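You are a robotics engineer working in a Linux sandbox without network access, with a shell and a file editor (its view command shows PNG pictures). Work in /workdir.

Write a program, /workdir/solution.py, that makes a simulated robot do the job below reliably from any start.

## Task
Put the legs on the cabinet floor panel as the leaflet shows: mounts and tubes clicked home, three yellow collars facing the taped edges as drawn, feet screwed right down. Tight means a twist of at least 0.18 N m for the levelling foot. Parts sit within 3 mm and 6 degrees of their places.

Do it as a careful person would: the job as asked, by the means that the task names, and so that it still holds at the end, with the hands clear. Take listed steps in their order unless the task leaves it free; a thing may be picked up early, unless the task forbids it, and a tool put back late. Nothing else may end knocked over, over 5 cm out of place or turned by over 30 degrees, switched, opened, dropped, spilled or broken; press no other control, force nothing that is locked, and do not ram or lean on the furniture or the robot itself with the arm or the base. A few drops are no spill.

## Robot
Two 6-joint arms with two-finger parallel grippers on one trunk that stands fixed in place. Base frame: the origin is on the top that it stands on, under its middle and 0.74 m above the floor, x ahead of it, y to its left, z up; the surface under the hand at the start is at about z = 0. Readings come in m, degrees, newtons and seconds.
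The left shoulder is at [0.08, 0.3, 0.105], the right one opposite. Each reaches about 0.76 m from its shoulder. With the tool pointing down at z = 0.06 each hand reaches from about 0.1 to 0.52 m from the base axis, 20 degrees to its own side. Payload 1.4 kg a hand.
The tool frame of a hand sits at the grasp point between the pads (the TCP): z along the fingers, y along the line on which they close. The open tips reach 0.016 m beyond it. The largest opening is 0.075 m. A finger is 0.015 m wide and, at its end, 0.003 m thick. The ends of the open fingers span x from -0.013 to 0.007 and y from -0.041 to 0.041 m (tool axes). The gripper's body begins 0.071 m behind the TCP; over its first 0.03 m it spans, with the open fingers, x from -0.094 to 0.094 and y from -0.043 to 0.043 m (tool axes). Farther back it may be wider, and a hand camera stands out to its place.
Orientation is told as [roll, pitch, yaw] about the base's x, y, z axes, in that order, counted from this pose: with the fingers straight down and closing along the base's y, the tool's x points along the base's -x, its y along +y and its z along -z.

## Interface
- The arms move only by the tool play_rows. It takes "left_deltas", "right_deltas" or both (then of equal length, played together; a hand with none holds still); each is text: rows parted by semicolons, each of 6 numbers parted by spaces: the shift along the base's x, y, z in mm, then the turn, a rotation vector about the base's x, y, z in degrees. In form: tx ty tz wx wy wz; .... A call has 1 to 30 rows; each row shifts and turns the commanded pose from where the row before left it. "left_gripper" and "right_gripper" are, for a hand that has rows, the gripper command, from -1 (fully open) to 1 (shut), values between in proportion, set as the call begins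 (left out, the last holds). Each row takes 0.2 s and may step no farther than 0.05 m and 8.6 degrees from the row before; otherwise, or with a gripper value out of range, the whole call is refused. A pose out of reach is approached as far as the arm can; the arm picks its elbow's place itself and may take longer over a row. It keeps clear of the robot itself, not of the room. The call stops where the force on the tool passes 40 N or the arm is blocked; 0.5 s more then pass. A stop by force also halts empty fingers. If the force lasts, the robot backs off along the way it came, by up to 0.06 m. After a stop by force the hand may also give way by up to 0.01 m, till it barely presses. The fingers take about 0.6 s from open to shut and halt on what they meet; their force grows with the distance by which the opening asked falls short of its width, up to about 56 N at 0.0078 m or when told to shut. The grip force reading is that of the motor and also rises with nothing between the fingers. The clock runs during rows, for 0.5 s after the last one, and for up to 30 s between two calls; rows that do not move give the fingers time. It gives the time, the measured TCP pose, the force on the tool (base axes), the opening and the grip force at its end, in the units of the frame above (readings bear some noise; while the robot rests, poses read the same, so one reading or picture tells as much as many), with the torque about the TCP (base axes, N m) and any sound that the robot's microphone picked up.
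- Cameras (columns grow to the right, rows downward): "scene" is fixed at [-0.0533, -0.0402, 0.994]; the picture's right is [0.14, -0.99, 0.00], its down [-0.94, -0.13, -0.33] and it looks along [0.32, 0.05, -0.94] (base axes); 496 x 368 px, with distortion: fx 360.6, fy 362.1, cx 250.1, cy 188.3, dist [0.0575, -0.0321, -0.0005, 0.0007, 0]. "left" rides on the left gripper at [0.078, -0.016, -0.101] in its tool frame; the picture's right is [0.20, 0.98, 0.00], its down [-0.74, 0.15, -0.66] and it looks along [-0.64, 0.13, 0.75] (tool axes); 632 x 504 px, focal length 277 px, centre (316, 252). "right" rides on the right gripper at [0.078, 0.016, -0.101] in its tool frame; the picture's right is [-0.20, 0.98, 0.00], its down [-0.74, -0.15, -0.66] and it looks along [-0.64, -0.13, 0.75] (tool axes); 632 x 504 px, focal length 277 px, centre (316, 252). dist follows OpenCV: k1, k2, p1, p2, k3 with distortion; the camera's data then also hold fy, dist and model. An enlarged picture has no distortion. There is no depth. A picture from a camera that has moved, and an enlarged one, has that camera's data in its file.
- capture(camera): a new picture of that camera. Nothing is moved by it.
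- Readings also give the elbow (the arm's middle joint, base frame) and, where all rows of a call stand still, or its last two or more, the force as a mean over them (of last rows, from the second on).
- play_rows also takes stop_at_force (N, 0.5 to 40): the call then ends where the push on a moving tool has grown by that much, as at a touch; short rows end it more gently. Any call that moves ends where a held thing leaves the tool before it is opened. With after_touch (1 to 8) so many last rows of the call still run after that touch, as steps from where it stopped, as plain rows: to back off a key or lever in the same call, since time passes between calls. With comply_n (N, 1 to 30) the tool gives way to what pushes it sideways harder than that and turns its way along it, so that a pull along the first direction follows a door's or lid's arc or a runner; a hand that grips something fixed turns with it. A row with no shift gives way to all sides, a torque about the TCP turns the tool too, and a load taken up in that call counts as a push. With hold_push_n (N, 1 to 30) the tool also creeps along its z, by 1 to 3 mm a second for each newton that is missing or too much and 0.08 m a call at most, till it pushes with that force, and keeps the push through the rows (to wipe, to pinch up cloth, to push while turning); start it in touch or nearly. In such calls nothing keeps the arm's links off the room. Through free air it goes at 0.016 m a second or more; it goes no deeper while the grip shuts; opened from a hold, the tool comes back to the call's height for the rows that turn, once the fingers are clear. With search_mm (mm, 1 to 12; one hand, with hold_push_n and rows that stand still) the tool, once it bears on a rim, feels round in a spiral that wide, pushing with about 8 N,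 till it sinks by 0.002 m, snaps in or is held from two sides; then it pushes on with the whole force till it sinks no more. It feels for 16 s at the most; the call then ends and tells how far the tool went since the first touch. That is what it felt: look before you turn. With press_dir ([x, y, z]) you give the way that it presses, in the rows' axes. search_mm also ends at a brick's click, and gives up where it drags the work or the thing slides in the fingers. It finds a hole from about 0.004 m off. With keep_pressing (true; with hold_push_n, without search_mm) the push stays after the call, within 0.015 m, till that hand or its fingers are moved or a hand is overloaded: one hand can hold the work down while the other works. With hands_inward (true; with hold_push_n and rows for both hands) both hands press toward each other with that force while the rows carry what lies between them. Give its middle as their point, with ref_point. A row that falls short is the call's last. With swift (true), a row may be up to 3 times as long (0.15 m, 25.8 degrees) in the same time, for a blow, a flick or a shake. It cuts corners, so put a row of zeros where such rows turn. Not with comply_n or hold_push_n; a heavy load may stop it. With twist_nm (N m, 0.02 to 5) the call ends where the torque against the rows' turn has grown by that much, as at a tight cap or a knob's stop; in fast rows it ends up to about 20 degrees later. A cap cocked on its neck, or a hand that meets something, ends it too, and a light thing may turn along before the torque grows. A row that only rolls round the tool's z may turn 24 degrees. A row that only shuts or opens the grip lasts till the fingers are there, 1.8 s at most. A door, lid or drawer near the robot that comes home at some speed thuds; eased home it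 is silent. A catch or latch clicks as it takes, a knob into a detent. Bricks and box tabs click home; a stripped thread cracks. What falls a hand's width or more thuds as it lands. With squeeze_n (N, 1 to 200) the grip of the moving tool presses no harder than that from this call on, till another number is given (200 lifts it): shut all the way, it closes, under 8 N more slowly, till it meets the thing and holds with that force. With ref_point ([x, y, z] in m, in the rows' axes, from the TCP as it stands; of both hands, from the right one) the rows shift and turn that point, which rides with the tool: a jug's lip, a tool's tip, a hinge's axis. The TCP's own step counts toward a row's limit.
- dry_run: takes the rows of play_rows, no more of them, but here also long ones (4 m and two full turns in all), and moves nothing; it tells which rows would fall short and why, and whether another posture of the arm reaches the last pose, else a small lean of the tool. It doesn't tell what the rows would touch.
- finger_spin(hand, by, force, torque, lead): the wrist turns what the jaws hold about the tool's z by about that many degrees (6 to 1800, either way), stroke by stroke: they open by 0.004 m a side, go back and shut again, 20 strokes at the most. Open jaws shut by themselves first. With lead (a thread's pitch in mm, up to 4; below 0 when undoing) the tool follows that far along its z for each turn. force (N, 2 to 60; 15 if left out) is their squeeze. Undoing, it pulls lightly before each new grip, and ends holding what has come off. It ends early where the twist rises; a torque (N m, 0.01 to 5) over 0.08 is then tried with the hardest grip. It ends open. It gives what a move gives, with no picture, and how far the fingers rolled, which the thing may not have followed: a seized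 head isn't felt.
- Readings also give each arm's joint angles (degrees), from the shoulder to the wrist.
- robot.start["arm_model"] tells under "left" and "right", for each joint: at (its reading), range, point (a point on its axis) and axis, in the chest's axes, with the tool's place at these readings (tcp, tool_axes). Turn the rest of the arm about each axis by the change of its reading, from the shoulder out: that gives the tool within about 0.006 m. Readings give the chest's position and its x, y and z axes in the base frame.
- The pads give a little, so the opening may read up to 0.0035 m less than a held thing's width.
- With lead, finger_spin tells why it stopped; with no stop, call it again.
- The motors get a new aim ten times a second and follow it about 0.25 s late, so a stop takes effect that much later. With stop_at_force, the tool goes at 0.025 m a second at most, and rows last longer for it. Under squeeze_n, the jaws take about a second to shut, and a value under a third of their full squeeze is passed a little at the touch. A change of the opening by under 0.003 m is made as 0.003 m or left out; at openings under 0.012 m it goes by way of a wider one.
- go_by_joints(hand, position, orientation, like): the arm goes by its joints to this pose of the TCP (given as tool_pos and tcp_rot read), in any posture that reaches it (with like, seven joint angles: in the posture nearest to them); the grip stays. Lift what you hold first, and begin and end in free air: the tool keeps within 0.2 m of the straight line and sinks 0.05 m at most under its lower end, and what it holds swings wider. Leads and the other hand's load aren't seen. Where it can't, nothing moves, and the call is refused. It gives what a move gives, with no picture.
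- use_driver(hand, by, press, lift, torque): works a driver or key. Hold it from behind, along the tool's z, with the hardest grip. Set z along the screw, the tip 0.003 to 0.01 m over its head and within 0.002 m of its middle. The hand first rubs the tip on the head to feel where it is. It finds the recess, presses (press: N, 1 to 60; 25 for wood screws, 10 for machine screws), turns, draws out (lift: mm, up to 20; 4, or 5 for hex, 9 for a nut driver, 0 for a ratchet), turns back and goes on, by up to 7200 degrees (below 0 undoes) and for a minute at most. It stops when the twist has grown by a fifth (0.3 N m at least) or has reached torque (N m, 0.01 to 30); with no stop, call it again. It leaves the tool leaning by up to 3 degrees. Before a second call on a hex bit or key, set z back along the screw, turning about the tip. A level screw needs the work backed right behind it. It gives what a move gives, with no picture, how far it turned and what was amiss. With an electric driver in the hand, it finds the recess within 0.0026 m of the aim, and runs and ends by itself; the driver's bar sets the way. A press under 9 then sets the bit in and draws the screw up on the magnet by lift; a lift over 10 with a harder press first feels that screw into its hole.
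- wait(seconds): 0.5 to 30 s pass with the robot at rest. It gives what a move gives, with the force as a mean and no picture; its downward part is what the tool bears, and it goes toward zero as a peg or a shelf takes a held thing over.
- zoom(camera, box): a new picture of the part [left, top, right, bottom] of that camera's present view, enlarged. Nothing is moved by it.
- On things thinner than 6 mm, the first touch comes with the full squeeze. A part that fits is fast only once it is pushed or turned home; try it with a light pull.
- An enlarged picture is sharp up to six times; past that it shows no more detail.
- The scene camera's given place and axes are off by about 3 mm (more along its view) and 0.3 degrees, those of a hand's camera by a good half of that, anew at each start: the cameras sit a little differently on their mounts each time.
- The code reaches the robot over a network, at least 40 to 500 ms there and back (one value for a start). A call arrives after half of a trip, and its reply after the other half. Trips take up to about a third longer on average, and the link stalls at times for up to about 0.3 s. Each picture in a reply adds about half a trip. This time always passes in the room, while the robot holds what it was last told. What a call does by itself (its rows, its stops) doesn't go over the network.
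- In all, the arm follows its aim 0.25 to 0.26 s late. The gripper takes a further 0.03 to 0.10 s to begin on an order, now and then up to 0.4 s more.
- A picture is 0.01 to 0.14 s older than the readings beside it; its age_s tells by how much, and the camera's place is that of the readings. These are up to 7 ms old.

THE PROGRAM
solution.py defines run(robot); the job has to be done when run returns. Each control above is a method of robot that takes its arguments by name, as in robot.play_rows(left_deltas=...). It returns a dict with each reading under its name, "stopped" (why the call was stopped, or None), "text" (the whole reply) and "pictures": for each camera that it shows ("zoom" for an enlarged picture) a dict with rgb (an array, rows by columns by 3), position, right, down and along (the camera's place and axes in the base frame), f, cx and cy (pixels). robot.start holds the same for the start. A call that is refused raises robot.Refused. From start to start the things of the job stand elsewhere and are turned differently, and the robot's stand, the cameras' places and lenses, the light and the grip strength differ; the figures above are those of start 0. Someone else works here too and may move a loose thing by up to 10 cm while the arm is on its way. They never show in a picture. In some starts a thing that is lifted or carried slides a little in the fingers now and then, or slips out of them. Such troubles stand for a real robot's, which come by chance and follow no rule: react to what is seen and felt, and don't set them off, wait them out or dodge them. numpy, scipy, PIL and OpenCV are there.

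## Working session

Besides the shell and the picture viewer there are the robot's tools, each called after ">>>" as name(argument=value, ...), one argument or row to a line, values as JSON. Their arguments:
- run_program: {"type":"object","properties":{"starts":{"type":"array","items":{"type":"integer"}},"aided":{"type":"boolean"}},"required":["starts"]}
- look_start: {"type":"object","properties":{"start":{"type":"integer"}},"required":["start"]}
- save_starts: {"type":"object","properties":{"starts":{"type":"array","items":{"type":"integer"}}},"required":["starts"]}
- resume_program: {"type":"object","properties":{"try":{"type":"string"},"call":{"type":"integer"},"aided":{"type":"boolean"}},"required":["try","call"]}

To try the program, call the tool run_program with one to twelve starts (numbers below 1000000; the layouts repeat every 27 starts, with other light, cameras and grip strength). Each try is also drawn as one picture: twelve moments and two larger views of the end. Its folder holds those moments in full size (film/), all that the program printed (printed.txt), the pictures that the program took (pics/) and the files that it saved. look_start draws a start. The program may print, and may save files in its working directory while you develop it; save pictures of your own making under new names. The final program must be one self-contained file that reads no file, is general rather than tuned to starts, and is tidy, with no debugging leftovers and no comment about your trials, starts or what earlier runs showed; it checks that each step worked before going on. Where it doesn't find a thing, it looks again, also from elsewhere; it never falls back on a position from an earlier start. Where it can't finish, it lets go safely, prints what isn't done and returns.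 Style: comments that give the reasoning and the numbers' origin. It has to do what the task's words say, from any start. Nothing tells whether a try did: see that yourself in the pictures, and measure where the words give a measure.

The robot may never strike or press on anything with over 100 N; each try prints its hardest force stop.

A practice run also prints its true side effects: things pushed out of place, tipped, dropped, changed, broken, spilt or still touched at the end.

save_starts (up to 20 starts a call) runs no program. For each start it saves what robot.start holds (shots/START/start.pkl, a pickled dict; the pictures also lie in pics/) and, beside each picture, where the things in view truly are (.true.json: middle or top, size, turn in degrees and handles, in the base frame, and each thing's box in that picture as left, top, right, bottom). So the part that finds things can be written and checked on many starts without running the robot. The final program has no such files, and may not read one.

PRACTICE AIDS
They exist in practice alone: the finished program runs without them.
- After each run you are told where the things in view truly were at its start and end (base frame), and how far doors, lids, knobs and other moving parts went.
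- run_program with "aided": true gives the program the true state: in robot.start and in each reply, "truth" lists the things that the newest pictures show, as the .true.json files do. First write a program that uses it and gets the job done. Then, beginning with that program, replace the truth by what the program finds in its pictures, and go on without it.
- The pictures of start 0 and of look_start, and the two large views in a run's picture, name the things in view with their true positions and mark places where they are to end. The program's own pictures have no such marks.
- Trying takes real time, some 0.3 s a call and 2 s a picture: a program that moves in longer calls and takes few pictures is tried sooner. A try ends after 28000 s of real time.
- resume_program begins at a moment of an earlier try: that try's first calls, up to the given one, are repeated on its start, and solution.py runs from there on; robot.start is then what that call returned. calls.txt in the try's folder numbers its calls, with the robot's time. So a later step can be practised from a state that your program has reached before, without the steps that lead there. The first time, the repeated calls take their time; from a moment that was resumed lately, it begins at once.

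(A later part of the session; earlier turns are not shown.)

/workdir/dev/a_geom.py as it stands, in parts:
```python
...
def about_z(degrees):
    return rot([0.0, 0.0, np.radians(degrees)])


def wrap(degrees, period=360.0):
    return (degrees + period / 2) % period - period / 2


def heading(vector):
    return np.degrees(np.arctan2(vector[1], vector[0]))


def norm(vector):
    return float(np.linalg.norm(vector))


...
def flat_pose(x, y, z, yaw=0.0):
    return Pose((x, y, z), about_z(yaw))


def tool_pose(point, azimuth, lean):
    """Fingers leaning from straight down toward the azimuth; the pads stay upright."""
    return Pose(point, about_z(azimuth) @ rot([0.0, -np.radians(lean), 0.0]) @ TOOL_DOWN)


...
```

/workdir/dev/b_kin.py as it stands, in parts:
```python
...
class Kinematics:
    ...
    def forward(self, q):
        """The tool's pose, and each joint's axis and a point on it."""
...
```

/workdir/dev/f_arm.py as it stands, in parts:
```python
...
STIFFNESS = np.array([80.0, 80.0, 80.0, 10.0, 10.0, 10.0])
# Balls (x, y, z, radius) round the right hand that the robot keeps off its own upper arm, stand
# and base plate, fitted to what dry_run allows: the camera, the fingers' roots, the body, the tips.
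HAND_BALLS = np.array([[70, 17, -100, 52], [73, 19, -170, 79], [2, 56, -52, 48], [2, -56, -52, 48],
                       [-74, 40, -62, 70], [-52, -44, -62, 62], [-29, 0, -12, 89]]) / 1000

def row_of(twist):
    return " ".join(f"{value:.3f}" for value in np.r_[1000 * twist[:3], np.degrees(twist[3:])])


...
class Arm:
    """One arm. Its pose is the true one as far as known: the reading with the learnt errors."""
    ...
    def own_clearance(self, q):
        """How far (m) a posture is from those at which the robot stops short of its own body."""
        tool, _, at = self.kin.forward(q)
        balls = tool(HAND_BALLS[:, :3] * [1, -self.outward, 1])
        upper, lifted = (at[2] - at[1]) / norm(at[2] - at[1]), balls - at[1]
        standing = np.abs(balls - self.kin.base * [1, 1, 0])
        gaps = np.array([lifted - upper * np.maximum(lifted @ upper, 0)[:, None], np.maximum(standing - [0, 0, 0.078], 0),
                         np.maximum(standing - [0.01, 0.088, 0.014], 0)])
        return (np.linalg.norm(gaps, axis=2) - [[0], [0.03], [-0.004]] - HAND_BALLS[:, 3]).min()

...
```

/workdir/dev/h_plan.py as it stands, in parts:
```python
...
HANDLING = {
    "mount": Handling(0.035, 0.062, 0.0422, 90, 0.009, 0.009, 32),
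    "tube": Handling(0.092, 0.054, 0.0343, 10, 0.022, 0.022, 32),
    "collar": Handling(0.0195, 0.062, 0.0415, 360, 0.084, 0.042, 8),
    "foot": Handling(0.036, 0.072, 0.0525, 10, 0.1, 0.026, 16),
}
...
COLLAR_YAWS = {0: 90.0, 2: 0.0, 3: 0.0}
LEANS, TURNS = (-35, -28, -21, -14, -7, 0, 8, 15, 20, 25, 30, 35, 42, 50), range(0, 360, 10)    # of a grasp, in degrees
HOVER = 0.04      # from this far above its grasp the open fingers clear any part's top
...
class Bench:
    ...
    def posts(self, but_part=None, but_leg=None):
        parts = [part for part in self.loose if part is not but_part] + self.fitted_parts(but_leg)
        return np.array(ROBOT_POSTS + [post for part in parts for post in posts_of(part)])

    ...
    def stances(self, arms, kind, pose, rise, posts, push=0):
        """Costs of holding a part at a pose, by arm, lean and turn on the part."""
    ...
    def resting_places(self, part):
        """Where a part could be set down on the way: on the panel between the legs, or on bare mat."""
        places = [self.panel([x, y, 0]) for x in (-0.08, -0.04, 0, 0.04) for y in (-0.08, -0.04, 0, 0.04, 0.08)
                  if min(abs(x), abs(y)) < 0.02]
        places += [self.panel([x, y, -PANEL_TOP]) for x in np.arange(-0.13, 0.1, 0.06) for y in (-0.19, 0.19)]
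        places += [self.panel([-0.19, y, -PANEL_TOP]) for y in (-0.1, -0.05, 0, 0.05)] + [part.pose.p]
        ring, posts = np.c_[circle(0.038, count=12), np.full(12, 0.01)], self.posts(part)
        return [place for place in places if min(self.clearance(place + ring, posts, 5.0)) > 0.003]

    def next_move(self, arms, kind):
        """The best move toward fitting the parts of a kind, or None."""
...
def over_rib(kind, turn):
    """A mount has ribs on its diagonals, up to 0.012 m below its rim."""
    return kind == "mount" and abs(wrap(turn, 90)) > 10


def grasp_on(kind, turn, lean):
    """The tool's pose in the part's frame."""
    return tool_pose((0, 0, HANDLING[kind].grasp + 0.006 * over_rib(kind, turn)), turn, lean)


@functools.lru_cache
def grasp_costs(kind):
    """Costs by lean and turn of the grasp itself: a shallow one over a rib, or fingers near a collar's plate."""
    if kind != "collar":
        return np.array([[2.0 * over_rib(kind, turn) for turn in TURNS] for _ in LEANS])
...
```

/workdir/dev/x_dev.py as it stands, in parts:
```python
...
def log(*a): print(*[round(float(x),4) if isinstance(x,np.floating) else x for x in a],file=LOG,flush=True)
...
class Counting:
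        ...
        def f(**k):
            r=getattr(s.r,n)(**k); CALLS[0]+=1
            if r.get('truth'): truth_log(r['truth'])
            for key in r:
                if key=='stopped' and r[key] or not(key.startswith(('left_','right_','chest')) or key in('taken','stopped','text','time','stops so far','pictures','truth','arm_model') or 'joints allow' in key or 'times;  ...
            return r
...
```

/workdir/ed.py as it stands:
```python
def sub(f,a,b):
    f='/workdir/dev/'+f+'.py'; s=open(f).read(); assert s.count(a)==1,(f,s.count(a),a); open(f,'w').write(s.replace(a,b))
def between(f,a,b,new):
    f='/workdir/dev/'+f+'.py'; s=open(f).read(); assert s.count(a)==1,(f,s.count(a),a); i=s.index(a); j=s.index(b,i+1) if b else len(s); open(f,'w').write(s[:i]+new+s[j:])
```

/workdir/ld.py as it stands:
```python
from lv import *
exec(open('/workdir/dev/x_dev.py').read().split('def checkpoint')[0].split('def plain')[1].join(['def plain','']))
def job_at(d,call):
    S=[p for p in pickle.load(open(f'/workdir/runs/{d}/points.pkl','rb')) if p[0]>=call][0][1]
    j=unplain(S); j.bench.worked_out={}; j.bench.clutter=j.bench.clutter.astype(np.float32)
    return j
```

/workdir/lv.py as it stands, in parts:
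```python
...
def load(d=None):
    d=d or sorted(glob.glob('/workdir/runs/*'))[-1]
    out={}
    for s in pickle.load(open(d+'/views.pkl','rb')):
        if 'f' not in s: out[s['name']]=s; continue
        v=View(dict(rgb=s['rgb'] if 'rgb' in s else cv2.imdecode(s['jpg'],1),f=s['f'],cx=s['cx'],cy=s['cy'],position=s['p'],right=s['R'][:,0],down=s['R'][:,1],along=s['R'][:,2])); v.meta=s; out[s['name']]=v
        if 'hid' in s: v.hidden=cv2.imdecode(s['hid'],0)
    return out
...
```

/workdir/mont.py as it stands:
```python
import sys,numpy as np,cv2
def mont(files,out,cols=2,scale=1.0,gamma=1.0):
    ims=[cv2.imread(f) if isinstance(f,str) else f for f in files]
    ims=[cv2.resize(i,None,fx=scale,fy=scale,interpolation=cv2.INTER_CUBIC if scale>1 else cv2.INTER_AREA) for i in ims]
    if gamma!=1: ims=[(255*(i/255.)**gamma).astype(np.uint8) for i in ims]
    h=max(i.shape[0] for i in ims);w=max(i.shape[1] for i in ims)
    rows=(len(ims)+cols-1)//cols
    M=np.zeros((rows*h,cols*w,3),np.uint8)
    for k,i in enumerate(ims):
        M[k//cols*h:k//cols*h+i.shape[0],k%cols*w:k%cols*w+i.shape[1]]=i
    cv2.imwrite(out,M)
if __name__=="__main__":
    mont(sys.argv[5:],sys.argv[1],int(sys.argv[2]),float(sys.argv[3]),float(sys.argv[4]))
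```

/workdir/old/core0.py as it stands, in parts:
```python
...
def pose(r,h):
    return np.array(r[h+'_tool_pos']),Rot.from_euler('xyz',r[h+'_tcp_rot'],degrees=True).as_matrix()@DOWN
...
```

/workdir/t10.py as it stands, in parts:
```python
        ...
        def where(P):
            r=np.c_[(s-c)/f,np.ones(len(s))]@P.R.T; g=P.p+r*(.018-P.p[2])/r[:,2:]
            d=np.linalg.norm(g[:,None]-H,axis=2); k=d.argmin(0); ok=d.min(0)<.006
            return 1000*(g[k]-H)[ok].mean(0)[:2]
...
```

>>> run_program(
  starts=[10],
)

```text
start 10: the program ran to its end; ended at 26 s after 219 calls; force stops 0; side effects: legs leg2 is still touched; picture: runs/045_start10/film.png
truly, at the start (base frame, m): cabinet floor panel middle [0.336, 0.05, 0.009], turned -95.0 degrees; plinth collar middle [0.418, 0.248, 0.012], turned -93.0 degrees; plinth collar middle [0.42, 0.323, 0.012], turned -128.0 degrees; plinth collar middle [0.492, 0.264, 0.012], turned -4.0 degrees; leg mount middle [0.173, 0.256, 0.018], turned -93.0 degrees; leg tube middle [0.383, -0.158, 0.052], turned -99.0 degrees; levelling foot middle [0.11, -0.122, 0.021], turned -73.0 degrees; leg mount middle [0.158, 0.337, 0.018], turned -91.0 degrees; leg tube middle [0.376, -0.249, 0.053], turned -90.0 degrees; levelling foot middle [0.205, -0.179, 0.021], turned -77.0 degrees; leg mount middle [0.292, 0.251, 0.018], turned -96.0 degrees; leg tube middle [0.495, -0.144, 0.052], turned -75.0 degrees; levelling foot middle [0.291, -0.151, 0.021], turned -97.0 degrees; leg mount middle [0.281, 0.333, 0.018], turned -101.0 degrees; leg tube middle [0.491, -0.236, 0.052], turned -68.0 degrees; levelling foot middle [0.257, -0.262, 0.021], turned -90.0 degrees
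truly, at the end (base frame, m): cabinet floor panel middle [0.336, 0.05, 0.009], turned -95.0 degrees; plinth collar middle [0.418, 0.248, 0.012], turned -93.0 degrees; plinth collar middle [0.42, 0.323, 0.012], turned -128.0 degrees; plinth collar middle [0.492, 0.264, 0.012], turned -4.0 degrees; leg mount middle [0.173, 0.256, 0.018], turned -93.0 degrees; leg tube middle [0.383, -0.158, 0.052], turned -99.0 degrees; levelling foot middle [0.11, -0.122, 0.021], turned -73.0 degrees; leg mount middle [0.158, 0.337, 0.018], turned -91.0 degrees; leg tube middle [0.376, -0.249, 0.053], turned -90.0 degrees; levelling foot middle [0.205, -0.179, 0.021], turned -77.0 degrees; leg mount middle [0.292, 0.251, 0.018], turned -96.0 degrees; leg tube middle [0.495, -0.144, 0.052], turned -75.0 degrees; levelling foot middle [0.291, -0.151, 0.021], turned -97.0 degrees; leg mount middle [0.281, 0.333, 0.018], turned -101.0 degrees; leg tube middle [0.491, -0.236, 0.052], turned -68.0 degrees; levelling foot middle [0.257, -0.262, 0.021], turned -90.0 degrees
```

```bash
cd /workdir && cat runs/045_start10/log.txt; python3 - <<'E'
import pickle,re,collections
R=pickle.load(open('runs/045_start10/scan.pkl','rb'))
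c=collections.Counter(re.search(r'\(row \d+: ([^;]*)',t)[1] if 'short' in t else 'ok' for q,b,t in R.values()); print(c)
print(R[0.062,0.035,-42,-15][2])
E
```

```text
gap 0.062 z 0.035
 -55  85/105  80/100  75/100  70/ 95  70/ 95  75/ 95  75/100  80/100 
 -48  90/105  85/100  80/ 95  80/ 95  75/ 95  70/ 95  75/ 95  80/100 
 -42  95/105  90/100  85/ 95  85/ 95  80/ 90  70/ 95  75/ 95  80/100 
 -35  95/105 100/100  95/ 95  95/ 90  90/ 90  75/ 90  75/ 95  80/100 
 -28 100/105 105/105 105/100 105/ 95 100/ 90  85/ 90  75/ 95  80/ 95 
 -21  95/110 114/110 120/110 120/110 114/100  95/ 90  75/ 95  80/ 95 
 -14 105/114 114/114 130/120 135/125 125/114 105/100  80/ 95  85/100 
  -7 110/120 120/120 145/135 150/139 145/130 114/110  80/ 95  90/105 
   0 114/125 114/120 999/145 999/999 999/150 125/125  85/ 95 100/110 
gap 0.062 z 0.043
 -55  90/105  80/100  75/100  70/ 95  65/ 95  70/ 95  75/100  80/100 
 -48  90/105  85/100  80/ 95  80/ 95  75/ 95  75/ 95  75/ 95  80/100 
 -42  90/105  90/100  85/ 95  85/ 95  80/ 90  75/ 95  75/ 95  80/100 
 -35  95/105  95/100  95/ 95  95/ 90  90/ 90  75/ 90  75/ 95  80/100 
 -28  95/105 105/100 100/ 95 100/ 95  95/ 90  80/ 90  75/ 95  80/ 95 
 -21  95/105 110/105 114/105 114/105 110/ 95  95/ 90  75/ 95  75/ 95 
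 -14 105/110 114/110 125/120 125/120 125/110 100/ 95  75/ 95  85/100 
  -7 110/120 114/110 139/130 145/135 139/125 110/105  75/ 95  95/100 
   0 114/125 114/110 150/139 999/150 999/145 125/114  85/ 95 100/110 
gap 0.025 z 0.035
 -55  85/105  80/100  75/100  70/ 95  65/ 95  65/ 95  65/100  65/100 
 -48  90/105  85/100  80/ 95  80/ 95  75/ 95  65/ 95  65/ 95  65/100 
 -42  95/105  90/100  85/ 95  85/ 95  80/ 90  70/ 95  65/ 95  65/100 
 -35  95/105 100/100  95/ 95  95/ 90  90/ 90  75/ 90  65/ 95  65/100 
 -28 100/105 105/105 105/100 105/ 95 100/ 90  85/ 90  70/ 95  65/ 95 
 -21  95/110 114/110 120/110 120/110 114/100  95/ 90  70/ 95  70/ 95 
 -14  95/114 114/114 130/120 135/125 125/114 105/100  75/ 95  80/100 
  -7  95/120 120/120 145/135 150/139 145/130 114/110  75/ 95  85/105 
   0 105/125 114/120 999/145 999/999 999/150 125/125  85/ 95  95/110 
Counter({"the arm would meet the robot's body": 201, 'ok': 12, 'joint 4 at its end (1 is at the shoulder)': 3})
left hand would fall short: row 26, 27, 28, 29 (row 26: the arm would meet the robot's body; short by 0.006 m and 0.0 degrees; no clear posture reaches the last pose from here; it does with the tool turned by [-18.0, 20.0, 14.0] degrees about the base axes)
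```

```bash
cd /workdir && ls runs/*/*.pkl | grep -v "views\|points\|state\|map" ; grep -l "HAND_BALLS\|balls\|scan" t*.py dev/e*.py
```

```text
runs/004_start0/cal.pkl
runs/004_start3/cal.pkl
runs/004_start6/cal.pkl
runs/009_start0/k.pkl
runs/010_start0/k.pkl
runs/010_start4/k.pkl
runs/018_start1/dry.pkl
runs/029_start3/dry.pkl
runs/030_start3/pp.pkl
runs/031_start3/pp.pkl
runs/032_start3/pp.pkl
runs/035_start1/dry.pkl
runs/045_start10/scan.pkl
dev/e12.py
```

```bash
cd /workdir && grep -l "dry.pkl" t*.py dev/e*.py; for f in $(grep -l "dry.pkl" t*.py | tail -2); do echo "=== $f"; cat $f; done; ls -t t*.py | head -5
```

```text
t.py
t12.py
t15.py
t16.py
t17.py
t18.py
dev/e10.py
dev/e7.py
=== t17.py
from lv import *
from scipy.optimize import minimize
from scipy.special import expit,logsumexp
X,Y=pickle.load(open('v/dry.pkl','rb')); Y=(Y>0)*1
st=pickle.load(open('shots/1/start.pkl','rb')); L=Arm(None,'left',st)
own=np.array([L.own_clearance(q) for q in X])
keep=(Y==1)|(np.random.default_rng(0).random(len(Y))<.5); X,Y,own=X[keep],Y[keep],own[keep]
F=[L.kin.forward(q) for q in X]
TP=np.array([f[0].p for f in F]);TR=np.array([f[0].R for f in F]);AT=np.array([f[2] for f in F]);AX=np.array([f[1] for f in F])
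base=L.kin.base*[1,1,0]
U=AT[:,2]-AT[:,1]; U/=np.linalg.norm(U,axis=1)[:,None]; W=AX[:,1]; N=np.cross(W,U)
RAD=np.cross(W,[0,0,1.])
def pts(P): return TP[:,None]+np.einsum('nij,kj->nki',TR,P)
def box(l,c,h):
    d=np.abs(l-c)-h; return np.linalg.norm(np.maximum(d,0),axis=-1)+np.minimum(d.max(-1),0)
hand=np.vstack([filled(b) for b in hand_solids(.075)]); 
cam=L.lens_place.p
def show(name,d):
    print(name)
    for lo in np.arange(-.01,.07,.005):
        s=(d>=lo)&(d<lo+.005); print('  ',round(lo,3),np.bincount(Y[s],minlength=2))
def model(x,detail=False):
    x=x/1000
    S=x[:28].reshape(7,4); P=pts(S[:,:3]); r=S[:,3]
    rel=P-AT[:,1][:,None]; lu=np.stack([(rel*v[:,None]).sum(-1) for v in (U,W,N)],-1)
    du=np.sqrt(np.maximum(x[28]-lu[...,0],0)**2+(lu[...,1]-x[29])**2+(lu[...,2]-x[30])**2)-r
    rb=P-base; ds=np.sqrt(rb[...,0]**2+rb[...,1]**2+np.maximum(rb[...,2]-x[31],0)**2)-r-x[32]
    dp=box(rb,np.array([0,0,0.]),np.abs(x[33:36]))-r+x[36]
    d=np.concatenate([du,ds,dp],1)
    return d if detail else -logsumexp(-d/.001,axis=1)*.001
x0=np.array([80,-20,-110,62, 80,-20,-160,62, 0,-60,-70,55, 0,60,-70,55, -70,-50,-70,55, -70,50,-70,55, 0,0,0,55, 0,0,0,60,8,36,100,20,40.])
def loss(x):
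    z=-model(x)/.002; return np.mean(np.logaddexp(0,z)-Y*z)+1e-6*((x-x0)**2).sum()
r=minimize(loss,x0,method='L-BFGS-B',options=dict(maxiter=120,eps=1e-3)); x=r.x
print(r.fun);print(x[:28].reshape(7,4),x[28:])
d=model(x); 
for lo in np.arange(-.02,.03,.003):
    s=(d>=lo)&(d<lo+.003); print('  ',round(lo,3),np.bincount(Y[s],minlength=2))
print(np.bincount(model(x,1).argmin(1)[Y==1],minlength=21).reshape(3,7))
=== t18.py
from lv import *
D=pickle.load(open('runs/035_start1/dry.pkl','rb'))
st=pickle.load(open('shots/1/start.pkl','rb'))
L=Arm(None,'left',st)
im=np.full((3*420,3*520,3),255,np.uint8)
for path,t,p,R in D:
    m=re.search(r"fall short: row ([\d, ]+)",t); rows=list(map(int,re.findall(r'\d+',m[1]))) if m else []
    ok=not rows or max(rows)<15
    r=norm((p-L.kin.base)[:2]); az=L.azimuth(p); yaw=heading(R[:,1])-90; turn=wrap(yaw-az); lean=np.degrees(np.arcsin(R[:,2]@about_z(yaw)[:,0]))
    i=0 if r<.103 else 1 if r<.122 else 2; j=0 if az<-45 else 1 if az<-15 else 2
    c=(int(j*520+260+2*turn),int(i*420+210-4*lean))
    cv2.circle(im,c,4,(0,160,0) if ok else (0,0,255),-1 if L.own_clearance(path[-1])>0 else 1)
for i in range(3):
  for j in range(3):
    cv2.line(im,(j*520,i*420+210),(j*520+520,i*420+210),(0,0,0)); cv2.line(im,(j*520+260,i*420),(j*520+260,i*420+420),(0,0,0)); cv2.rectangle(im,(j*520,i*420),(j*520+520,i*420+420),(200,0,0),2)
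cv2.imwrite('v/a.png',im)
t25.py
t2.py
t24.py
t23.py
t22.py
```

```bash
cd /workdir && cat t16.py; ls -la v/dry.pkl; cat t19.py | head -40
```

```text
from lv import *
from scipy.optimize import minimize
X,Y=pickle.load(open('v/dry.pkl','rb')); Y=(Y>0)*1
st=pickle.load(open('shots/1/start.pkl','rb')); L=Arm(None,'left',st)
F=[L.kin.forward(q) for q in X]
TP=np.array([f[0].p for f in F]);TR=np.array([f[0].R for f in F]);AT=np.array([f[2] for f in F]);AX=np.array([f[1] for f in F])
own=np.array([L.own_clearance(q) for q in X])
def seg(P,a,b):
    u=b-a; t=np.clip(((P-a)*u).sum(-1)/(u*u).sum(-1),0,1); return np.linalg.norm(P-a-t[...,None]*u,axis=-1)
def pt(x): return TP+TR@np.array(x)
base=L.kin.base*[1,1,0]
obs={'stand':(base,base+[0,0,.06]),'shoulder':(AT[:,1]-.02*AX[:,1],AT[:,1]+.02*AX[:,1]),'upper':(AT[:,1],AT[:,2]),'plate':(base+[0,-.09,0],base+[0,.09,0])}
grid=[(x,y,z) for x in np.arange(-.1,.121,.02) for y in np.arange(-.08,.081,.02) for z in np.arange(-.17,.021,.02)]
left=np.ones(len(Y),bool)
Dm={(o,g):seg(pt(g),*obs[o]).astype(np.float32) for o in obs for g in grid}
for it in range(10):
    best=(0,)
    for k,d in Dm.items():
        thr=np.sort(d[(Y==0)])[12]
        n=((d<thr)&(Y==1)&left).sum()
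        if n>best[0]: best=(n,k,thr)
    n,k,thr=best; left&=~(Dm[k]<thr); print(n,k[0],np.array(k[1])*1000,round(thr*1000),'left',(left&(Y==1)).sum(),'false',(~left&(Y==0)).sum())
print(L.lens_place.p)
-rw-r--r-- 1 agent agent 580570 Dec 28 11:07 v/dry.pkl
from t2 import *
exec(open('dev/x_dev.py').read().split('def checkpoint')[0].replace("LOG=open('log.txt','w')","LOG=open('/dev/null','w')"))
def show(run,idx):
    P=pickle.load(open(f'runs/{run}/points.pkl','rb'))
    for i in idx:
        n,s,c=P[i]; job=unplain(s); b=job.bench; b.clutter=b.clutter.astype(float)
        m=b.next_move(job.arms,'mount'); a=m.arm
        r=b.route(a,(m.part.pose*m.grasp).raised(HOVER),hand_points(a,.062),b.posts(),.17)
        print(run,n,m.part.pose.p*1000,m.cost)
        for k,q in enumerate(r[1]+r[2]):
            T,ax,at=a.kin.forward(q); print('  ',k+1,np.degrees(q).round(),'elbow',(at[2]*1000).round(),'wrist',(at[3]*1000).round(),(at[4]*1000).round(),(T.p*1000).round())
show('034_start3',[3,4]); show('034_start4',[2]); show('034_start9',[2])
```

```bash
cd /workdir && cat > t26.py <<'E'
from lv import *
from scipy.optimize import minimize
from scipy.special import logsumexp,expit,softmax
X,Y=pickle.load(open('v/dry.pkl','rb')); X=list(X); Y=list((Y>0)*1); G=[0]*len(X)
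st=pickle.load(open('shots/1/start.pkl','rb')); L=Arm(None,'left',st)
for path,t,p,R in pickle.load(open('runs/035_start1/dry.pkl','rb')):
    m=re.search(r"fall short: row ([\d, ]+)",t); rows=list(map(int,re.findall(r'\d+',m[1]))) if m else []
    if rows and ("robot's body" not in t): continue
    X.append(path[-1]); Y.append(int(bool(rows) and max(rows)>=17)); G.append(1)
for k,(qs,bad,t) in pickle.load(open('runs/045_start10/scan.pkl','rb')).items():
    if k[0]<.05 or 'joint 4' in t: continue
    for i,q in enumerate(qs):
        if i<1: continue
        X.append(q); Y.append(int(i+12 in bad)); G.append(2)
X,Y,G=map(np.array,(X,Y,G)); own=np.array([L.own_clearance(q) for q in X])
keep=(abs(own)<.045); X,Y,G,own=X[keep],Y[keep],G[keep],own[keep]
def report(d):
    for g in range(3): s=G==g; print(g,s.sum(),'false ok',((d>0)&(Y==1)&s).sum(),'>5mm',((d>.005)&(Y==1)&s).sum(),'false block',((d<0)&(Y==0)&s).sum(),'>5mm',((d<-.005)&(Y==0)&s).sum())
report(own)
F=[L.kin.forward(q) for q in X]
TP=np.array([f[0].p for f in F]);TR=np.array([f[0].R for f in F]);AT=np.array([f[2] for f in F])
base=L.kin.base*[1,1,0]; U=AT[:,2]-AT[:,1]; U/=np.linalg.norm(U,axis=1)[:,None]
K=int(sys.argv[1])
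def model(x,grad=False):
    S=x[:6*K].reshape(K,6)/1000; e=x[6*K:]/1000
    P=TP[:,None]+np.einsum('nij,kj->nki',TR,S[:,:3]); rel=P-AT[:,1][:,None]; rb=P-base
    v=np.stack([rel-U[:,None]*np.maximum((rel*U[:,None]).sum(-1),0)[...,None],np.sign(rb)*np.maximum(abs(rb)-[0,0,e[0]],0),np.sign(rb)*np.maximum(abs(rb)-e[1:4],0)],2)
    n=np.linalg.norm(v,axis=-1)+1e-9; d=(n-S[:,3:]).reshape(len(X),-1)
    if not grad: return d
    w=softmax(-d/.001,axis=1).reshape(len(X),K,3); dm=-logsumexp(-d/.001,axis=1)*.001
    z=-dm/.0015; loss=np.sum(W*(np.logaddexp(0,z)-Y*z))/W.sum(); g=-(W*(expit(z)-Y))/W.sum()/.0015
    gw=g[:,None,None]*w; u=v/n[...,None]*gw[...,None]
    gS=np.c_[np.einsum('nij,nki->kj',TR,u.sum(2)),-gw.sum(0)]
    au=abs(v)/n[...,None]*gw[...,None]; ge=-np.r_[au[:,:,1,2].sum(),au[:,:,2].sum((0,1))]
    return loss+2e-6*((x-x0)**2).sum(),np.r_[gS.ravel(),ge]/1000+4e-6*(x-x0)
W=np.where(G==0,1.,2.)
B=HAND_BALLS*1000*[1,-1,1,1]; S0=np.c_[B[:,:3],B[:,3],B[:,3]+30,B[:,3]-4]
extra=np.array([[40,0,-60,40,60,40],[0,45,0,30,50,30],[0,-45,0,30,50,30]])
best=None
for seed in range(4):
    x0=np.r_[np.vstack([S0,extra])[:K].ravel(),78,10,88,14]
    xs=x0+np.random.default_rng(seed).normal(0,8*(seed>0),len(x0))
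    r=minimize(model,xs,args=(True,),jac=True,method='L-BFGS-B',options=dict(maxiter=400)); print(r.fun)
    if best is None or r.fun<best.fun: best=r
x=np.round(best.x); print(x[:6*K].reshape(K,6),x[6*K:]); d=model(x); report(d.min(1)); print(np.bincount(d.argmin(1)[Y==1],minlength=3*K).reshape(K,3))
E
(python3 t26.py 7 > v/k7.txt &  python3 t26.py 8 > v/k8.txt; wait); cat v/k7.txt v/k8.txt
```

```text
0 9944 false ok 557 >5mm 174 false block 219 >5mm 46
1 1728 false ok 88 >5mm 15 false block 48 >5mm 16
2 2361 false ok 67 >5mm 10 false block 269 >5mm 180
0.14559499223859995
0.14559271355545259
0.14559290601238023
0.1455965258019846
[[  74.  -17. -102.   55.   79.   55.]
 [  83.  -20. -184.   80.  109.   75.]
 [   3.  -61.  -58.   51.   74.   44.]
 [   1.   61.  -55.   51.   74.   44.]
 [ -63.  -40.  -63.   73.   97.   66.]
 [ -48.   43.  -59.   68.   92.   56.]
 [ -29.   -2.  -15.   96.   99.   76.]] [81. 16. 90. 21.]
0 9944 false ok 361 >5mm 103 false block 182 >5mm 25
1 1728 false ok 68 >5mm 11 false block 29 >5mm 7
2 2361 false ok 18 >5mm 0 false block 58 >5mm 1
[[653 345   2]
 [686   6   0]
 [ 82 345   0]
 [ 85 402   0]
 [ 26  58  20]
 [ 39  73   5]
 [ 85  19 672]]
0 9944 false ok 557 >5mm 174 false block 219 >5mm 46
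1 1728 false ok 88 >5mm 15 false block 48 >5mm 16
2 2361 false ok 67 >5mm 10 false block 269 >5mm 180
0.14580698624066285
0.14580432317930225
0.1458076796494262
0.1458104067848372
[[  74.  -17. -102.   55.   79.   55.]
 [  83.  -20. -184.   80.  108.   75.]
 [   3.  -61.  -58.   51.   74.   44.]
 [   1.   62.  -55.   51.   74.   44.]
 [ -63.  -40.  -63.   73.   97.   66.]
 [ -48.   43.  -59.   68.   92.   57.]
 [ -29.   -2.  -15.   96.   99.   76.]
 [  35.   -4.  -61.   33.   61.   40.]] [81. 16. 90. 21.]
0 9944 false ok 351 >5mm 101 false block 197 >5mm 25
1 1728 false ok 65 >5mm 10 false block 34 >5mm 7
2 2361 false ok 18 >5mm 0 false block 58 >5mm 1
[[653 346   2]
 [683   4   0]
 [ 82 345   0]
 [ 86 396   0]
 [ 26  58  20]
 [ 39  73   8]
 [ 78  19 664]
 [  1  20   0]]
```

```bash
cd /workdir && cat ed.py && python3 - <<'E'
from ed import *
between('f_arm','# Balls (x, y, z, radius)','def row_of','''# Balls round the left hand that the robot keeps off its own body, fitted to what dry_run allows:
# the middle (x, y, z) and how far it stays from the upper arm, the stand and the base plate.
HAND_BALLS = np.array([[74, -17, -102, 55, 79, 55], [83, -20, -184, 80, 109, 75],    # the camera and its stalk
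                       [3, -61, -58, 51, 74, 44], [1, 61, -55, 51, 74, 44],          # the fingers' roots
                       [-63, -40, -63, 73, 97, 66], [-48, 43, -59, 68, 92, 56],      # the body
                       [-29, -2, -15, 96, 99, 76]]) / 1000                           # the tips


''')
sub('f_arm','tool(HAND_BALLS[:, :3] * [1, -self.outward, 1])','tool(HAND_BALLS[:, :3] * [1, self.outward, 1])')
sub('f_arm','''np.maximum(standing - [0, 0, 0.078], 0),
                         np.maximum(standing - [0.01, 0.088, 0.014], 0)])
        return (np.linalg.norm(gaps, axis=2) - [[0], [0.03], [-0.004]] - HAND_BALLS[:, 3]).min()''','''np.maximum(standing - [0, 0, 0.081], 0),
                         np.maximum(standing - [0.016, 0.09, 0.021], 0)])
        return (np.linalg.norm(gaps, axis=2) - HAND_BALLS[:, 3:].T).min()''')
sub('h_plan','LEANS, TURNS = (-35,','LEANS, TURNS = (-42, -35,')
between('h_plan','def grasp_on','@functools','''def grasp_on(kind, turn, lean):
    """The tool's pose in the part's frame.

    The tool leans back only close to its own stand; there it keeps farther out by gripping with the tips."""
    out = 0.012 * np.sin(np.radians(-lean)) if lean < 0 and kind == "mount" else 0.0
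    return tool_pose(about_z(turn) @ [out, 0, HANDLING[kind].grasp + 0.006 * over_rib(kind, turn)], turn, lean)


''')
sub('h_plan',''' + [part.pose.p]
''','''
        places += [part.pose.p + about_z(way) @ [far, 0, 0] for far, way in ((0, 0), (0.04, 0), (0.05, -45), (0.05, 45), (0.08, -20))
                   if not far or part.pose.p[2] < 0.01]
''')
E
grep -n "def between" -A8 ed.py; sed -n 1,132p dev/a_geom.py
```

```text
def sub(f,a,b):
    f='/workdir/dev/'+f+'.py'; s=open(f).read(); assert s.count(a)==1,(f,s.count(a),a); open(f,'w').write(s.replace(a,b))
def between(f,a,b,new):
    f='/workdir/dev/'+f+'.py'; s=open(f).read(); assert s.count(a)==1,(f,s.count(a),a); i=s.index(a); j=s.index(b,i+1) if b else len(s); open(f,'w').write(s[:i]+new+s[j:])
3:def between(f,a,b,new):
4-    f='/workdir/dev/'+f+'.py'; s=open(f).read(); assert s.count(a)==1,(f,s.count(a),a); i=s.index(a); j=s.index(b,i+1) if b else len(s); open(f,'w').write(s[:i]+new+s[j:])
import collections
import contextlib
import functools
import itertools
import re

import cv2
import numpy as np
from scipy.optimize import least_squares
from scipy.spatial.transform import Rotation

UP = np.array([0.0, 0.0, 1.0])
TOOL_DOWN = np.diag([-1.0, 1.0, -1.0])    # tool axes at roll = pitch = yaw = 0


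def rot(vector):
    """Rotation matrix of a rotation vector (radians)."""
    return cv2.Rodrigues(np.asarray(vector, float))[0]


def rotvec(matrix):
    return Rotation.from_matrix(matrix).as_rotvec()


def about_z(degrees):
    return rot([0.0, 0.0, np.radians(degrees)])


def wrap(degrees, period=360.0):
    return (degrees + period / 2) % period - period / 2


def heading(vector):
    return np.degrees(np.arctan2(vector[1], vector[0]))


def norm(vector):
    return float(np.linalg.norm(vector))


def angle_about(axis, a, b):
    """The turn (radians) about the axis from direction a to direction b."""
    across = [axis[1] * a[2] - axis[2] * a[1], axis[2] * a[0] - axis[0] * a[2], axis[0] * a[1] - axis[1] * a[0]]
    return np.arctan2(b @ across, a @ b - (a @ axis) * (b @ axis))


class Pose:
    """A rigid frame: origin p and axes R (as columns)."""

    def __init__(self, p=(0, 0, 0), R=None):
        self.p = np.array(p, float)
        self.R = np.eye(3) if R is None else np.array(R, float)

    def __mul__(self, other):
        return Pose(self.p + self.R @ other.p, self.R @ other.R)

    def __call__(self, points):
        return np.asarray(points, float) @ self.R.T + self.p

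    def inv(self):
        return Pose(-self.R.T @ self.p, self.R.T)

    def shifted(self, shift):
        return Pose(self.p + shift, self.R)

    def raised(self, height):
        return Pose(self.p + height * UP, self.R)

    def nudged(self, twist):
        """Shifted by twist[:3] and turned about its own origin by twist[3:], both in base axes."""
        return Pose(self.p + twist[:3], rot(twist[3:]) @ self.R)

    def twist_to(self, other):
        return np.r_[other.p - self.p, rotvec(other.R @ self.R.T)]

    def turned_about(self, point, turn):
        return Pose(point + turn @ (self.p - point), turn @ self.R)

    @property
    def yaw(self):
        return heading(self.R[:, 0])

    @property
    def tilt(self):
        return np.degrees(np.arccos(np.clip(self.R[2, 2], -1, 1)))


def flat_pose(x, y, z, yaw=0.0):
    return Pose((x, y, z), about_z(yaw))


def tool_pose(point, azimuth, lean):
    """Fingers leaning from straight down toward the azimuth; the pads stay upright."""
    return Pose(point, about_z(azimuth) @ rot([0.0, -np.radians(lean), 0.0]) @ TOOL_DOWN)


class View:
    """A picture without distortion, with the camera's corrected pose (right, down, along)."""

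    def __init__(self, picture, fix=Pose()):
        self.rgb = np.ascontiguousarray(picture["rgb"])
        self.f = float(picture["f"])
        self.centre = np.array([picture["cx"], picture["cy"]], float)
        axes = np.array([picture["right"], picture["down"], picture["along"]], float).T
        self.given = Pose(picture["position"], Rotation.from_matrix(axes).as_matrix())
        self.pose = fix * self.given
        self.size = np.array(self.rgb.shape[1::-1])
        self.shades, self.masks = {}, {}
        self.hidden = np.zeros(self.rgb.shape[:2], np.uint8)    # 1 where the robot is in the way

    def project(self, points, pose=None):
        pose = pose or self.pose
        local = (np.asarray(points, float) - pose.p) @ pose.R
        return local[..., :2] / np.maximum(local[..., 2:], 1e-3) * self.f + self.centre

    def depth(self, points):
        return (points - self.pose.p) @ self.pose.R[:, 2]

    def scale(self, point):
        """Pixels a metre at a point; nothing of interest is nearer than the fingertips."""
        return self.f / max(self.depth(point), 0.12)

    def rays(self, pixels):
        flat = (np.asarray(pixels, float) - self.centre) / self.f
        return np.concatenate([flat, np.ones(flat.shape[:-1] + (1,))], -1) @ self.pose.R.T

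    def on_plane(self, pixels, z):
        rays = self.rays(pixels)
        return self.pose.p + rays * (z - self.pose.p[2]) / np.minimum(rays[..., 2:], -1e-3)

    def inside(self, pixels, border=2):
        return np.all((pixels > border) & (pixels < self.size - 1 - border), axis=-1)
```

```bash
cd /workdir && cat > t27.py <<'E'
from ld import *
import time
j=job_at('036_start10',160); b=j.bench; arm=j.arms[0]
part=[p for p in b.loose if p.kind=='mount'][0]
t=time.time(); m=b.next_move(j.arms,'mount'); print(m.cost,m.leg,m.goal.p,m.arm.side,np.degrees(np.arcsin(m.grasp.R[:,2]@about_z(heading(m.grasp.R[:,1])-90)[:,0])),heading((part.pose*m.grasp).R[:,1])-90,time.time()-t)
b.clutter[:]=0
for r in (.07,.08,.09,.10,.11):
    row=[]
    for az in (-40,-20,0,20,40,55):
        P=flat_pose(*(arm.kin.base[:2]+arm.kin.errors[16:18]+r*np.array([np.cos(np.radians(az)),np.sin(np.radians(az))])),0)
        c=b.stances(j.arms[:1],'mount',P,HOVER,b.posts(part))+grasp_costs('mount'); a,l,k=np.unravel_index(c.argmin(),c.shape)
        row.append('%5.1f(%3d,%4d)'%(c.min(),LEANS[l],wrap(TURNS[k]-az)))
    print(r,*row)
E
python3 t27.py
```

```text
9.324521242093875 None [0.34 0.13 0.02] left -42.0 -9.500771925714147 29.619080543518066
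0.07   1.6(-28,  50)   2.2(-42,  30)   3.2(-42,  10)   6.0(-42, -10)   inf(-42, -40)   inf(-42, -55)
0.08   0.8(-14,  40)   1.2(-35,  30)   2.1(-42,  10)   3.0(-42, -10)   8.7(-42, -40)   inf(-42, -55)
0.09   0.3( -7,  40)   0.7(-21,  30)   1.2(-35,  10)   2.4(-42, -10)   5.1(-42, -40)  15.2(-42, -55)
0.1   0.2(  0,  40)   0.3(-14,  30)   0.7(-28,  10)   1.5(-35, -10)   3.7(-42, -50)  10.6(-28, -75)
0.11   0.1(  0,  30)   0.1(  0,  30)   0.6(-21,  10)   1.3(-28, -10)   2.8(-42, -50)   9.0(-42, -85)
```

```bash
cd /workdir && for s in 13 14 5 8; do echo == $s; grep -B12 "TROUBLE the .* held up\|TROUBLE.*blocked" runs/036_start$s/log.txt | cut -c1-150; done | head -150
```

```text
== 13
   panel 0.83 1.33 [ 0.83 -1.62 -0.92] -0.16
   fitted foot 0 0.97 0.08 [ 0.24 -0.8   7.69] 44.9
   aimed 1 [-1.    0.06 -1.68]
        true 974 plinth collar 0 [ 1.12  0.7  96.   89.  ]
   hold [-0.11 -0.05 -0.44] 0.0529 [-7.1 -3.   0.1]
        true 975 plinth collar 0 [ 1.   0.7 96.  90. ]
        true 976 plinth collar 0 [ 1.12  0.7  96.   89.  ]
        true 976 leg mount 0 [ 2.  0. 27.  0.]
      turn 119.0 357 True [-1.1 -1.8 12.1] [-0.02  0.05  0.04] [-1.34  0.13 -3.06] 8
        true 977 leg mount 0 [ 2.  0. 27.  1.]
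   panel 0.85 1.52 [ 0.31  0.4  -0.74] -0.09
   fitted foot 0 0.98 0.1 [ 0.3  -0.9   6.81] 45.5
TROUBLE the right hand is held up 5 mm short
== 14
   home 16.3 [1.9 1.  1. ] 8
@ 921 cpu 104 real 1901
   stance right 35 40 40 5.1
   panel 0.89 1.13 [-0.28  0.07  0.39] 0.1
   fitted foot 0 0.89 0.12 [-0.31 -0.14  9.25] 48.8
   panel 0.82 1.69 [-0.03 -0.21  0.64] -0.05
   fitted foot 0 0.93 0.06 [ 0.04 -0.37  9.25] 48.6
   aimed 2 [ 0.53 -0.12 -0.38]
   hold [0.1  0.57 1.23] 0.0529 [-0.7 -0.2  0.8]
      turn 79.0 79 True [-2.3 -2.3 12.8] [ 0.04 -0.24  0.03] [-0.72 -1.42 -4.46] 8
   panel 0.84 1.64 [0.12 0.62 1.14] 0.0
   fitted foot 0 1.0 0.07 [ 0.03 -0.37  8.63] 48.8
TROUBLE the right hand is held up 6 mm short
--
   panel 0.86 0.93 [ 0.22 -0.52  0.73] -0.06
   fitted foot 0 0.97 0.11 [0.18 0.03 6.44] 46.1
   aimed 1 [ 1.42 -0.26 -0.76]
   hold [ 0.69  0.02 -1.38] 0.0522 [ 1.8 -1.5  3. ]
      turn 59.0 314 True [-4.6  3.1 10.1] [-0.1  -0.03  0.06] [-2.4   2.11 -4.7 ] 8
   panel 0.85 0.87 [-0.05  0.2   1.2 ] -0.02
   fitted foot 0 0.92 0.11 [0.08 0.01 5.99] 50.1
   aimed 1 [-1.49 -0.06 -1.19]
   hold [-1.31 -0.54 -1.21] 0.0529 [ 5.1 -4.7  3.9]
      turn 59.2 373 True [-1.7  0.4 12.4] [-0.17  0.    0.09] [-2.06  0.09 -4.12] 8
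   panel 0.85 0.82 [-0.29  0.01  0.44] -0.04
   fitted foot 0 0.93 0.11 [ 0.08 -0.06  5.5 ] 51.3
TROUBLE the left hand is held up 5 mm short
--
   panel 0.9 0.99 [ 0.14 -0.07  0.79] 0.26
   fitted foot 0 0.98 0.1 [-0.37 -0.51  5.47] 49.8
   panel 0.81 1.58 [0.38 0.87 1.05] -0.1
   fitted foot 0 1.0 0.07 [-0.21 -0.86  5.37] 51.4
   aimed 1 [-1.08  0.24  0.21]
   hold [-0.22  0.2   0.25] 0.0526 [-3.5 -0.9  0.1]
      turn 58.5 432 True [ 0.5 -0.5 13.5] [-0.1  -0.11  0.09] [-1.24 -2.63 -4.61] 8
   panel 0.84 1.47 [-0.33  0.22  1.15] 0.05
   fitted foot 0 1.0 0.06 [-0.35 -0.96  4.95] 51.2
   aimed 5 [-0.41  0.25 -1.72]
   hold [-0.79  0.68 -1.67] 0.0529 [0.4 0.  0. ]
   ! 1081 stopped : stopped in row 10 (right hand): the arm was blocked; the commanded pose is now the measured one
TROUBLE stopped in row 10 (right hand): the arm was blocked; the commanded pose is now the measured one
== 5
   panel 0.87 1.24 [ 0.4   0.22 -1.09] -0.01
   fitted foot 0 0.92 0.11 [-0.54 -0.41  6.91] 26.6
   aimed 2 [ 0.02  0.41 -0.74]
   hold [1.7  0.07 0.51] 0.0526 [-4.   3.7  0.7]
      turn 119.1 357 True [-1.4 -0.2 12.1] [0.02 0.06 0.08] [-2.38  1.1  -5.83] 8
   panel 0.88 1.23 [-0.4  -0.18 -0.9 ] -0.07
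   fitted foot 0 0.93 0.11 [-0.63 -0.4   5.86] 28.0
   aimed 2 [0.17 0.5  0.89]
   hold [ 0.05 -0.09  0.88] 0.0524 [ 0.  -0.1  0.9]
      turn 119.3 477 True [-3.1  0.2 12.6] [-0.01 -0.14  0.07] [-1.83 -0.58 -5.25] 8
   panel 0.88 1.24 [ 0.03 -0.12 -1.  ] -0.01
   fitted foot 0 0.96 0.11 [-0.71 -0.47  4.83] 27.0
TROUBLE the left hand is held up 5 mm short
--
   panel again [331.09 131.79  18.  ] 3.3 0.72
survey 0 0 0.508 []
   stance right 35 40 40 5.2
   panel 0.9 1.2 [-2.52 -0.33 -2.55] 0.08
   fitted foot 0 0.97 0.11 [-0.73 -0.58  4.79] 28.7
   panel 0.79 1.74 [ 2.04  2.39 -0.08] -0.02
   fitted foot 0 1.0 0.06 [-0.24 -0.94  4.83] 28.9
   aimed 1 [-0.77 -0.42 -1.29]
   hold [ 1.01 -0.25  1.38] 0.0524 [8.  4.8 4.2]
      turn 79.4 556 True [ 4.9  2.1 15.4] [-0.08  0.03  0.08] [ 0.07 -1.31 -5.29] 8
   panel 0.81 1.66 [0.09 0.32 0.02] 0.03
   fitted foot 0 0.93 0.07 [-0.04 -1.04  4.16] 28.9
TROUBLE the right hand is held up 6 mm short
== 8
   fitted foot 0 0.99 0.09 [-0.03 -0.36  3.72] -2.8
   aimed 1 [-1.61  0.29 -1.86]
   hold [-0.87  0.38 -0.85] 0.0528 [3.2 1.9 3.6]
        true 967 leg tube 1 [ 1.59 -1.55 74.   11.  ]
      turn 119.3 837 True [-1.3 -1.8 12. ] [0.05 0.07 0.05] [-1.48 -0.02 -4.39] 8
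   panel 0.82 1.55 [ 0.07 -0.22 -1.42] -0.05
   fitted foot 0 1.0 0.09 [-0.01 -0.38  2.73] -2.5
   aimed 1 [-1.18 -0.22 -0.54]
   hold [-0.22  0.25  0.55] 0.0528 [ 0.3 -0.3  0.4]
      turn 119.5 956 True [-0.9 -1.4 12.4] [ 0.16 -0.06  0.08] [-0.82 -0.08 -5.36] 8
   panel 0.82 1.45 [-0.74  1.36 -0.82] 0.2
   fitted foot 0 1.0 0.09 [-0.04 -0.4   1.75] -3.5
TROUBLE the right hand is held up 5 mm short
```

```bash
cd /workdir && python3 - <<'E'
import glob,re,numpy as np
for d in sorted(glob.glob('runs/03[3-6]_*')):
    mv=''
    try: L=open(d+'/log.txt').read().split('\n')
    except: continue
    for l in L:
        if l.startswith('MOVE'): mv=l[:22]
        m=re.match(r'\s+held ([\d.]+) [\d.]+ \[([^\]]*)\] \[([^\]]*)\]',l)
        if m:
            p=np.array(m[2].split(),float); r=np.array(m[3].split(),float)
            if abs(p).max()>3.5 or abs(r[:2]).max()>4: print(d[5:],mv,l.strip())
        if 'left the tool' in l and '!' in l: print(d[5:],mv,l.strip()[:90])
E
grep -B4 -A12 "left the tool" runs/036_start13/log.txt | cut -c1-250 | head -40
```

```text
034_start1 MOVE mount 0 left 1.7  held 0.97 0.16 [-5.19 -0.04  0.49] [-0.1  -0.76 -1.14] y 0.2
034_start2 MOVE collar 0 left 3.1 held 0.72 0.14 [-2.54  0.91  4.09] [-0.81  0.43 -1.99] y 1.07
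034_start2 MOVE collar 0 left 3.1 ! 974 stopped : stopped in row 1 (left hand): the held thing left the tool; the commanded 
034_start4 MOVE mount 2 left 0.2  held 0.81 0.17 [1.38 0.27 0.94] [-0.6   5.18 -0.21] y -0.09
034_start4 MOVE collar 0 right 2. held 0.82 0.21 [ 5.32  1.02 -4.35] [-3.95  0.36 -5.79] y 0.64
034_start5 MOVE collar 0 left 2.7 held 0.39 0.19 [-10.82   1.18   7.38] [-0.84 -7.67 -1.54] y 1.01
034_start5 MOVE collar 0 left 2.7 held 0.47 0.18 [-10.28   0.15   4.88] [-0.29 -3.61 -0.97] y 0.13
034_start7 MOVE mount 3 left 0.2  held 0.99 0.17 [-1.73  0.03  6.73] [ 0.14 -5.4  -0.22] y 0.11
034_start8 MOVE mount 2 left 0.3  held 0.83 0.16 [ 1.35 -0.08  0.89] [0.03 4.77 0.03] y -0.06
036_start1 MOVE mount 0 left 2.1  held 0.98 0.16 [-5.51 -0.17  0.63] [ 0.04 -0.67 -1.18] y 0.15
036_start1 MOVE collar 2 left 0.3 held 0.61 0.21 [-0.68  0.18  4.3 ] [-0.06 -0.86 -1.59] y 0.24
036_start1 MOVE collar 0 left 1.1 held 0.53 0.18 [-0.18  0.11 -3.98] [ 0.6  -3.19  1.64] y 0.13
036_start11 MOVE mount 2 left 0.3  held 0.77 0.16 [1.16 0.12 1.86] [-0.14  4.99 -0.47] y 0.09
036_start11 MOVE collar 2 left 0.4 held 0.67 0.21 [-0.17  0.09  3.72] [-0.3  -0.41 -0.38] y 0.01
036_start11 MOVE foot 1 left 0.4 [ held 0.9 0.13 [-3.66  0.97 -0.17] [-0.73 -0.75 -0.74] y 0.11
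036_start11 MOVE foot 1 left 0.4 [ held 0.92 0.12 [-3.67  0.38 -1.54] [-0.96 -1.06 -0.94] y 0.03
036_start11 MOVE foot 1 left 0.4 [ held 0.87 0.13 [-4.01  0.52 -0.94] [-0.78 -1.05 -0.36] y -0.08
036_start11 MOVE foot 1 left 0.4 [ held 0.89 0.12 [-4.74  1.42 -2.66] [-0.89 -1.35 -1.07] y -0.02
036_start11 MOVE foot 1 left 0.4 [ held 0.94 0.13 [-3.52  0.41 -0.17] [-0.61 -0.88 -0.98] y -0.04
036_start11 MOVE foot 1 left 0.4 [ held 0.94 0.12 [-3.97  0.64 -1.43] [-0.94 -1.14 -0.59] y -0.06
036_start13 MOVE mount 2 left 0.0  held 0.83 0.17 [1.3  0.3  0.92] [-0.5   4.51  0.25] y -0.01
036_start13 MOVE collar 2 left 1.4 held 0.58 0.2 [-1.05  0.2   4.6 ] [ 0.22 -0.91  2.01] y 0.1
036_start13 MOVE collar 0 left 2.8 ! 427 stopped : stopped in row 9 (left hand): the held thing left the tool; the commanded 
036_start14 MOVE collar 2 left 0.6 held 0.64 0.21 [-1.85  0.12  6.34] [-0.32 -1.11 -0.24] y 0.03
036_start3 MOVE mount 3 left 1.6  held 0.71 0.15 [-7.65 -0.59  1.72] [ 0.27 -9.    6.73] y -0.09
036_start3 MOVE collar 2 left 1.0 held 0.71 0.2 [-0.32  0.17  4.09] [-0.37 -0.02 -0.07] y 0.06
036_start3 MOVE collar 3 left 2.0 held 0.63 0.2 [-1.52  0.18  4.6 ] [-0.66 -0.21 -0.  ] y -0.04
036_start3 MOVE foot 3 left 0.4 [ held 0.7 0.06 [ 5.07  0.21 -6.  ] [1.93 3.7  9.57] y -0.36
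036_start3 MOVE foot 2 right 0.5  held 0.51 0.14 [-5.36 -0.4   8.02] [-1.9  -0.49 -6.53] y -1.05
036_start7 MOVE mount 3 left 0.1  held 0.93 0.15 [-4.56  0.21 -3.35] [-0.17 -0.53  0.45] y 0.11
036_start7 MOVE collar 3 left 0.7 held 0.76 0.2 [-2.8   0.01  4.1 ] [ 0.39 -2.93 -0.05] y 0.14
@ 409 cpu 83 real 898
MOVE collar 0 left 2.8 [556.43 253.56  -0.97] lean 20 t 593.9 plans 0
   loose 0.74 0.29 [ 4.48 -1.9   2.08] -1.5
   grip 0.0423 [-0.8  0.2  0.8] [-1.7   1.37 -0.35]
   ! 427 stopped : stopped in row 9 (left hand): the held thing left the tool; the commanded pose is now the measured one
   ! 427 heard : thud
TROUBLE stopped in row 9 (left hand): the held thing left the tool; the commanded pose is now the measured one
@ 427 cpu 85 real 926
   panel again [280.87  62.    18.  ] 0.0 0.82
survey 5 5 0.412 [('c', 512, 91, 1), ('f', 225, -228, 0), ('f', 135, -140, 0), ('f', 309, -242, 0), ('f', 306, -134, 0)]
MOVE collar 0 right 4.4 [512.09  91.24   0.94] lean 42 t 663.8 plans 0
   loose 0.91 0.22 [-1.88  0.84 -0.94] 2.6
   grip 0.0423 [-0.9 -0.9  0.1] [-0.93 -0.4  -2.54]
        true 474 plinth collar 0 [  2.88   1.7  180.    91.  ]
        true 475 plinth collar 0 [  0.77  -2.3  176.    92.  ]
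        true 477 plinth collar 0 [  1.88  -1.3  148.    91.  ]
   held 1.0 0.14 [1.3  0.42 1.24] [-1.35 -1.17 -1.11] y 0.33
   panel 0.89 0.95 [-0.55  0.55 -0.17] 0.28
        true 480 plinth collar 0 [  1.   -0.3 140.   90. ]
```

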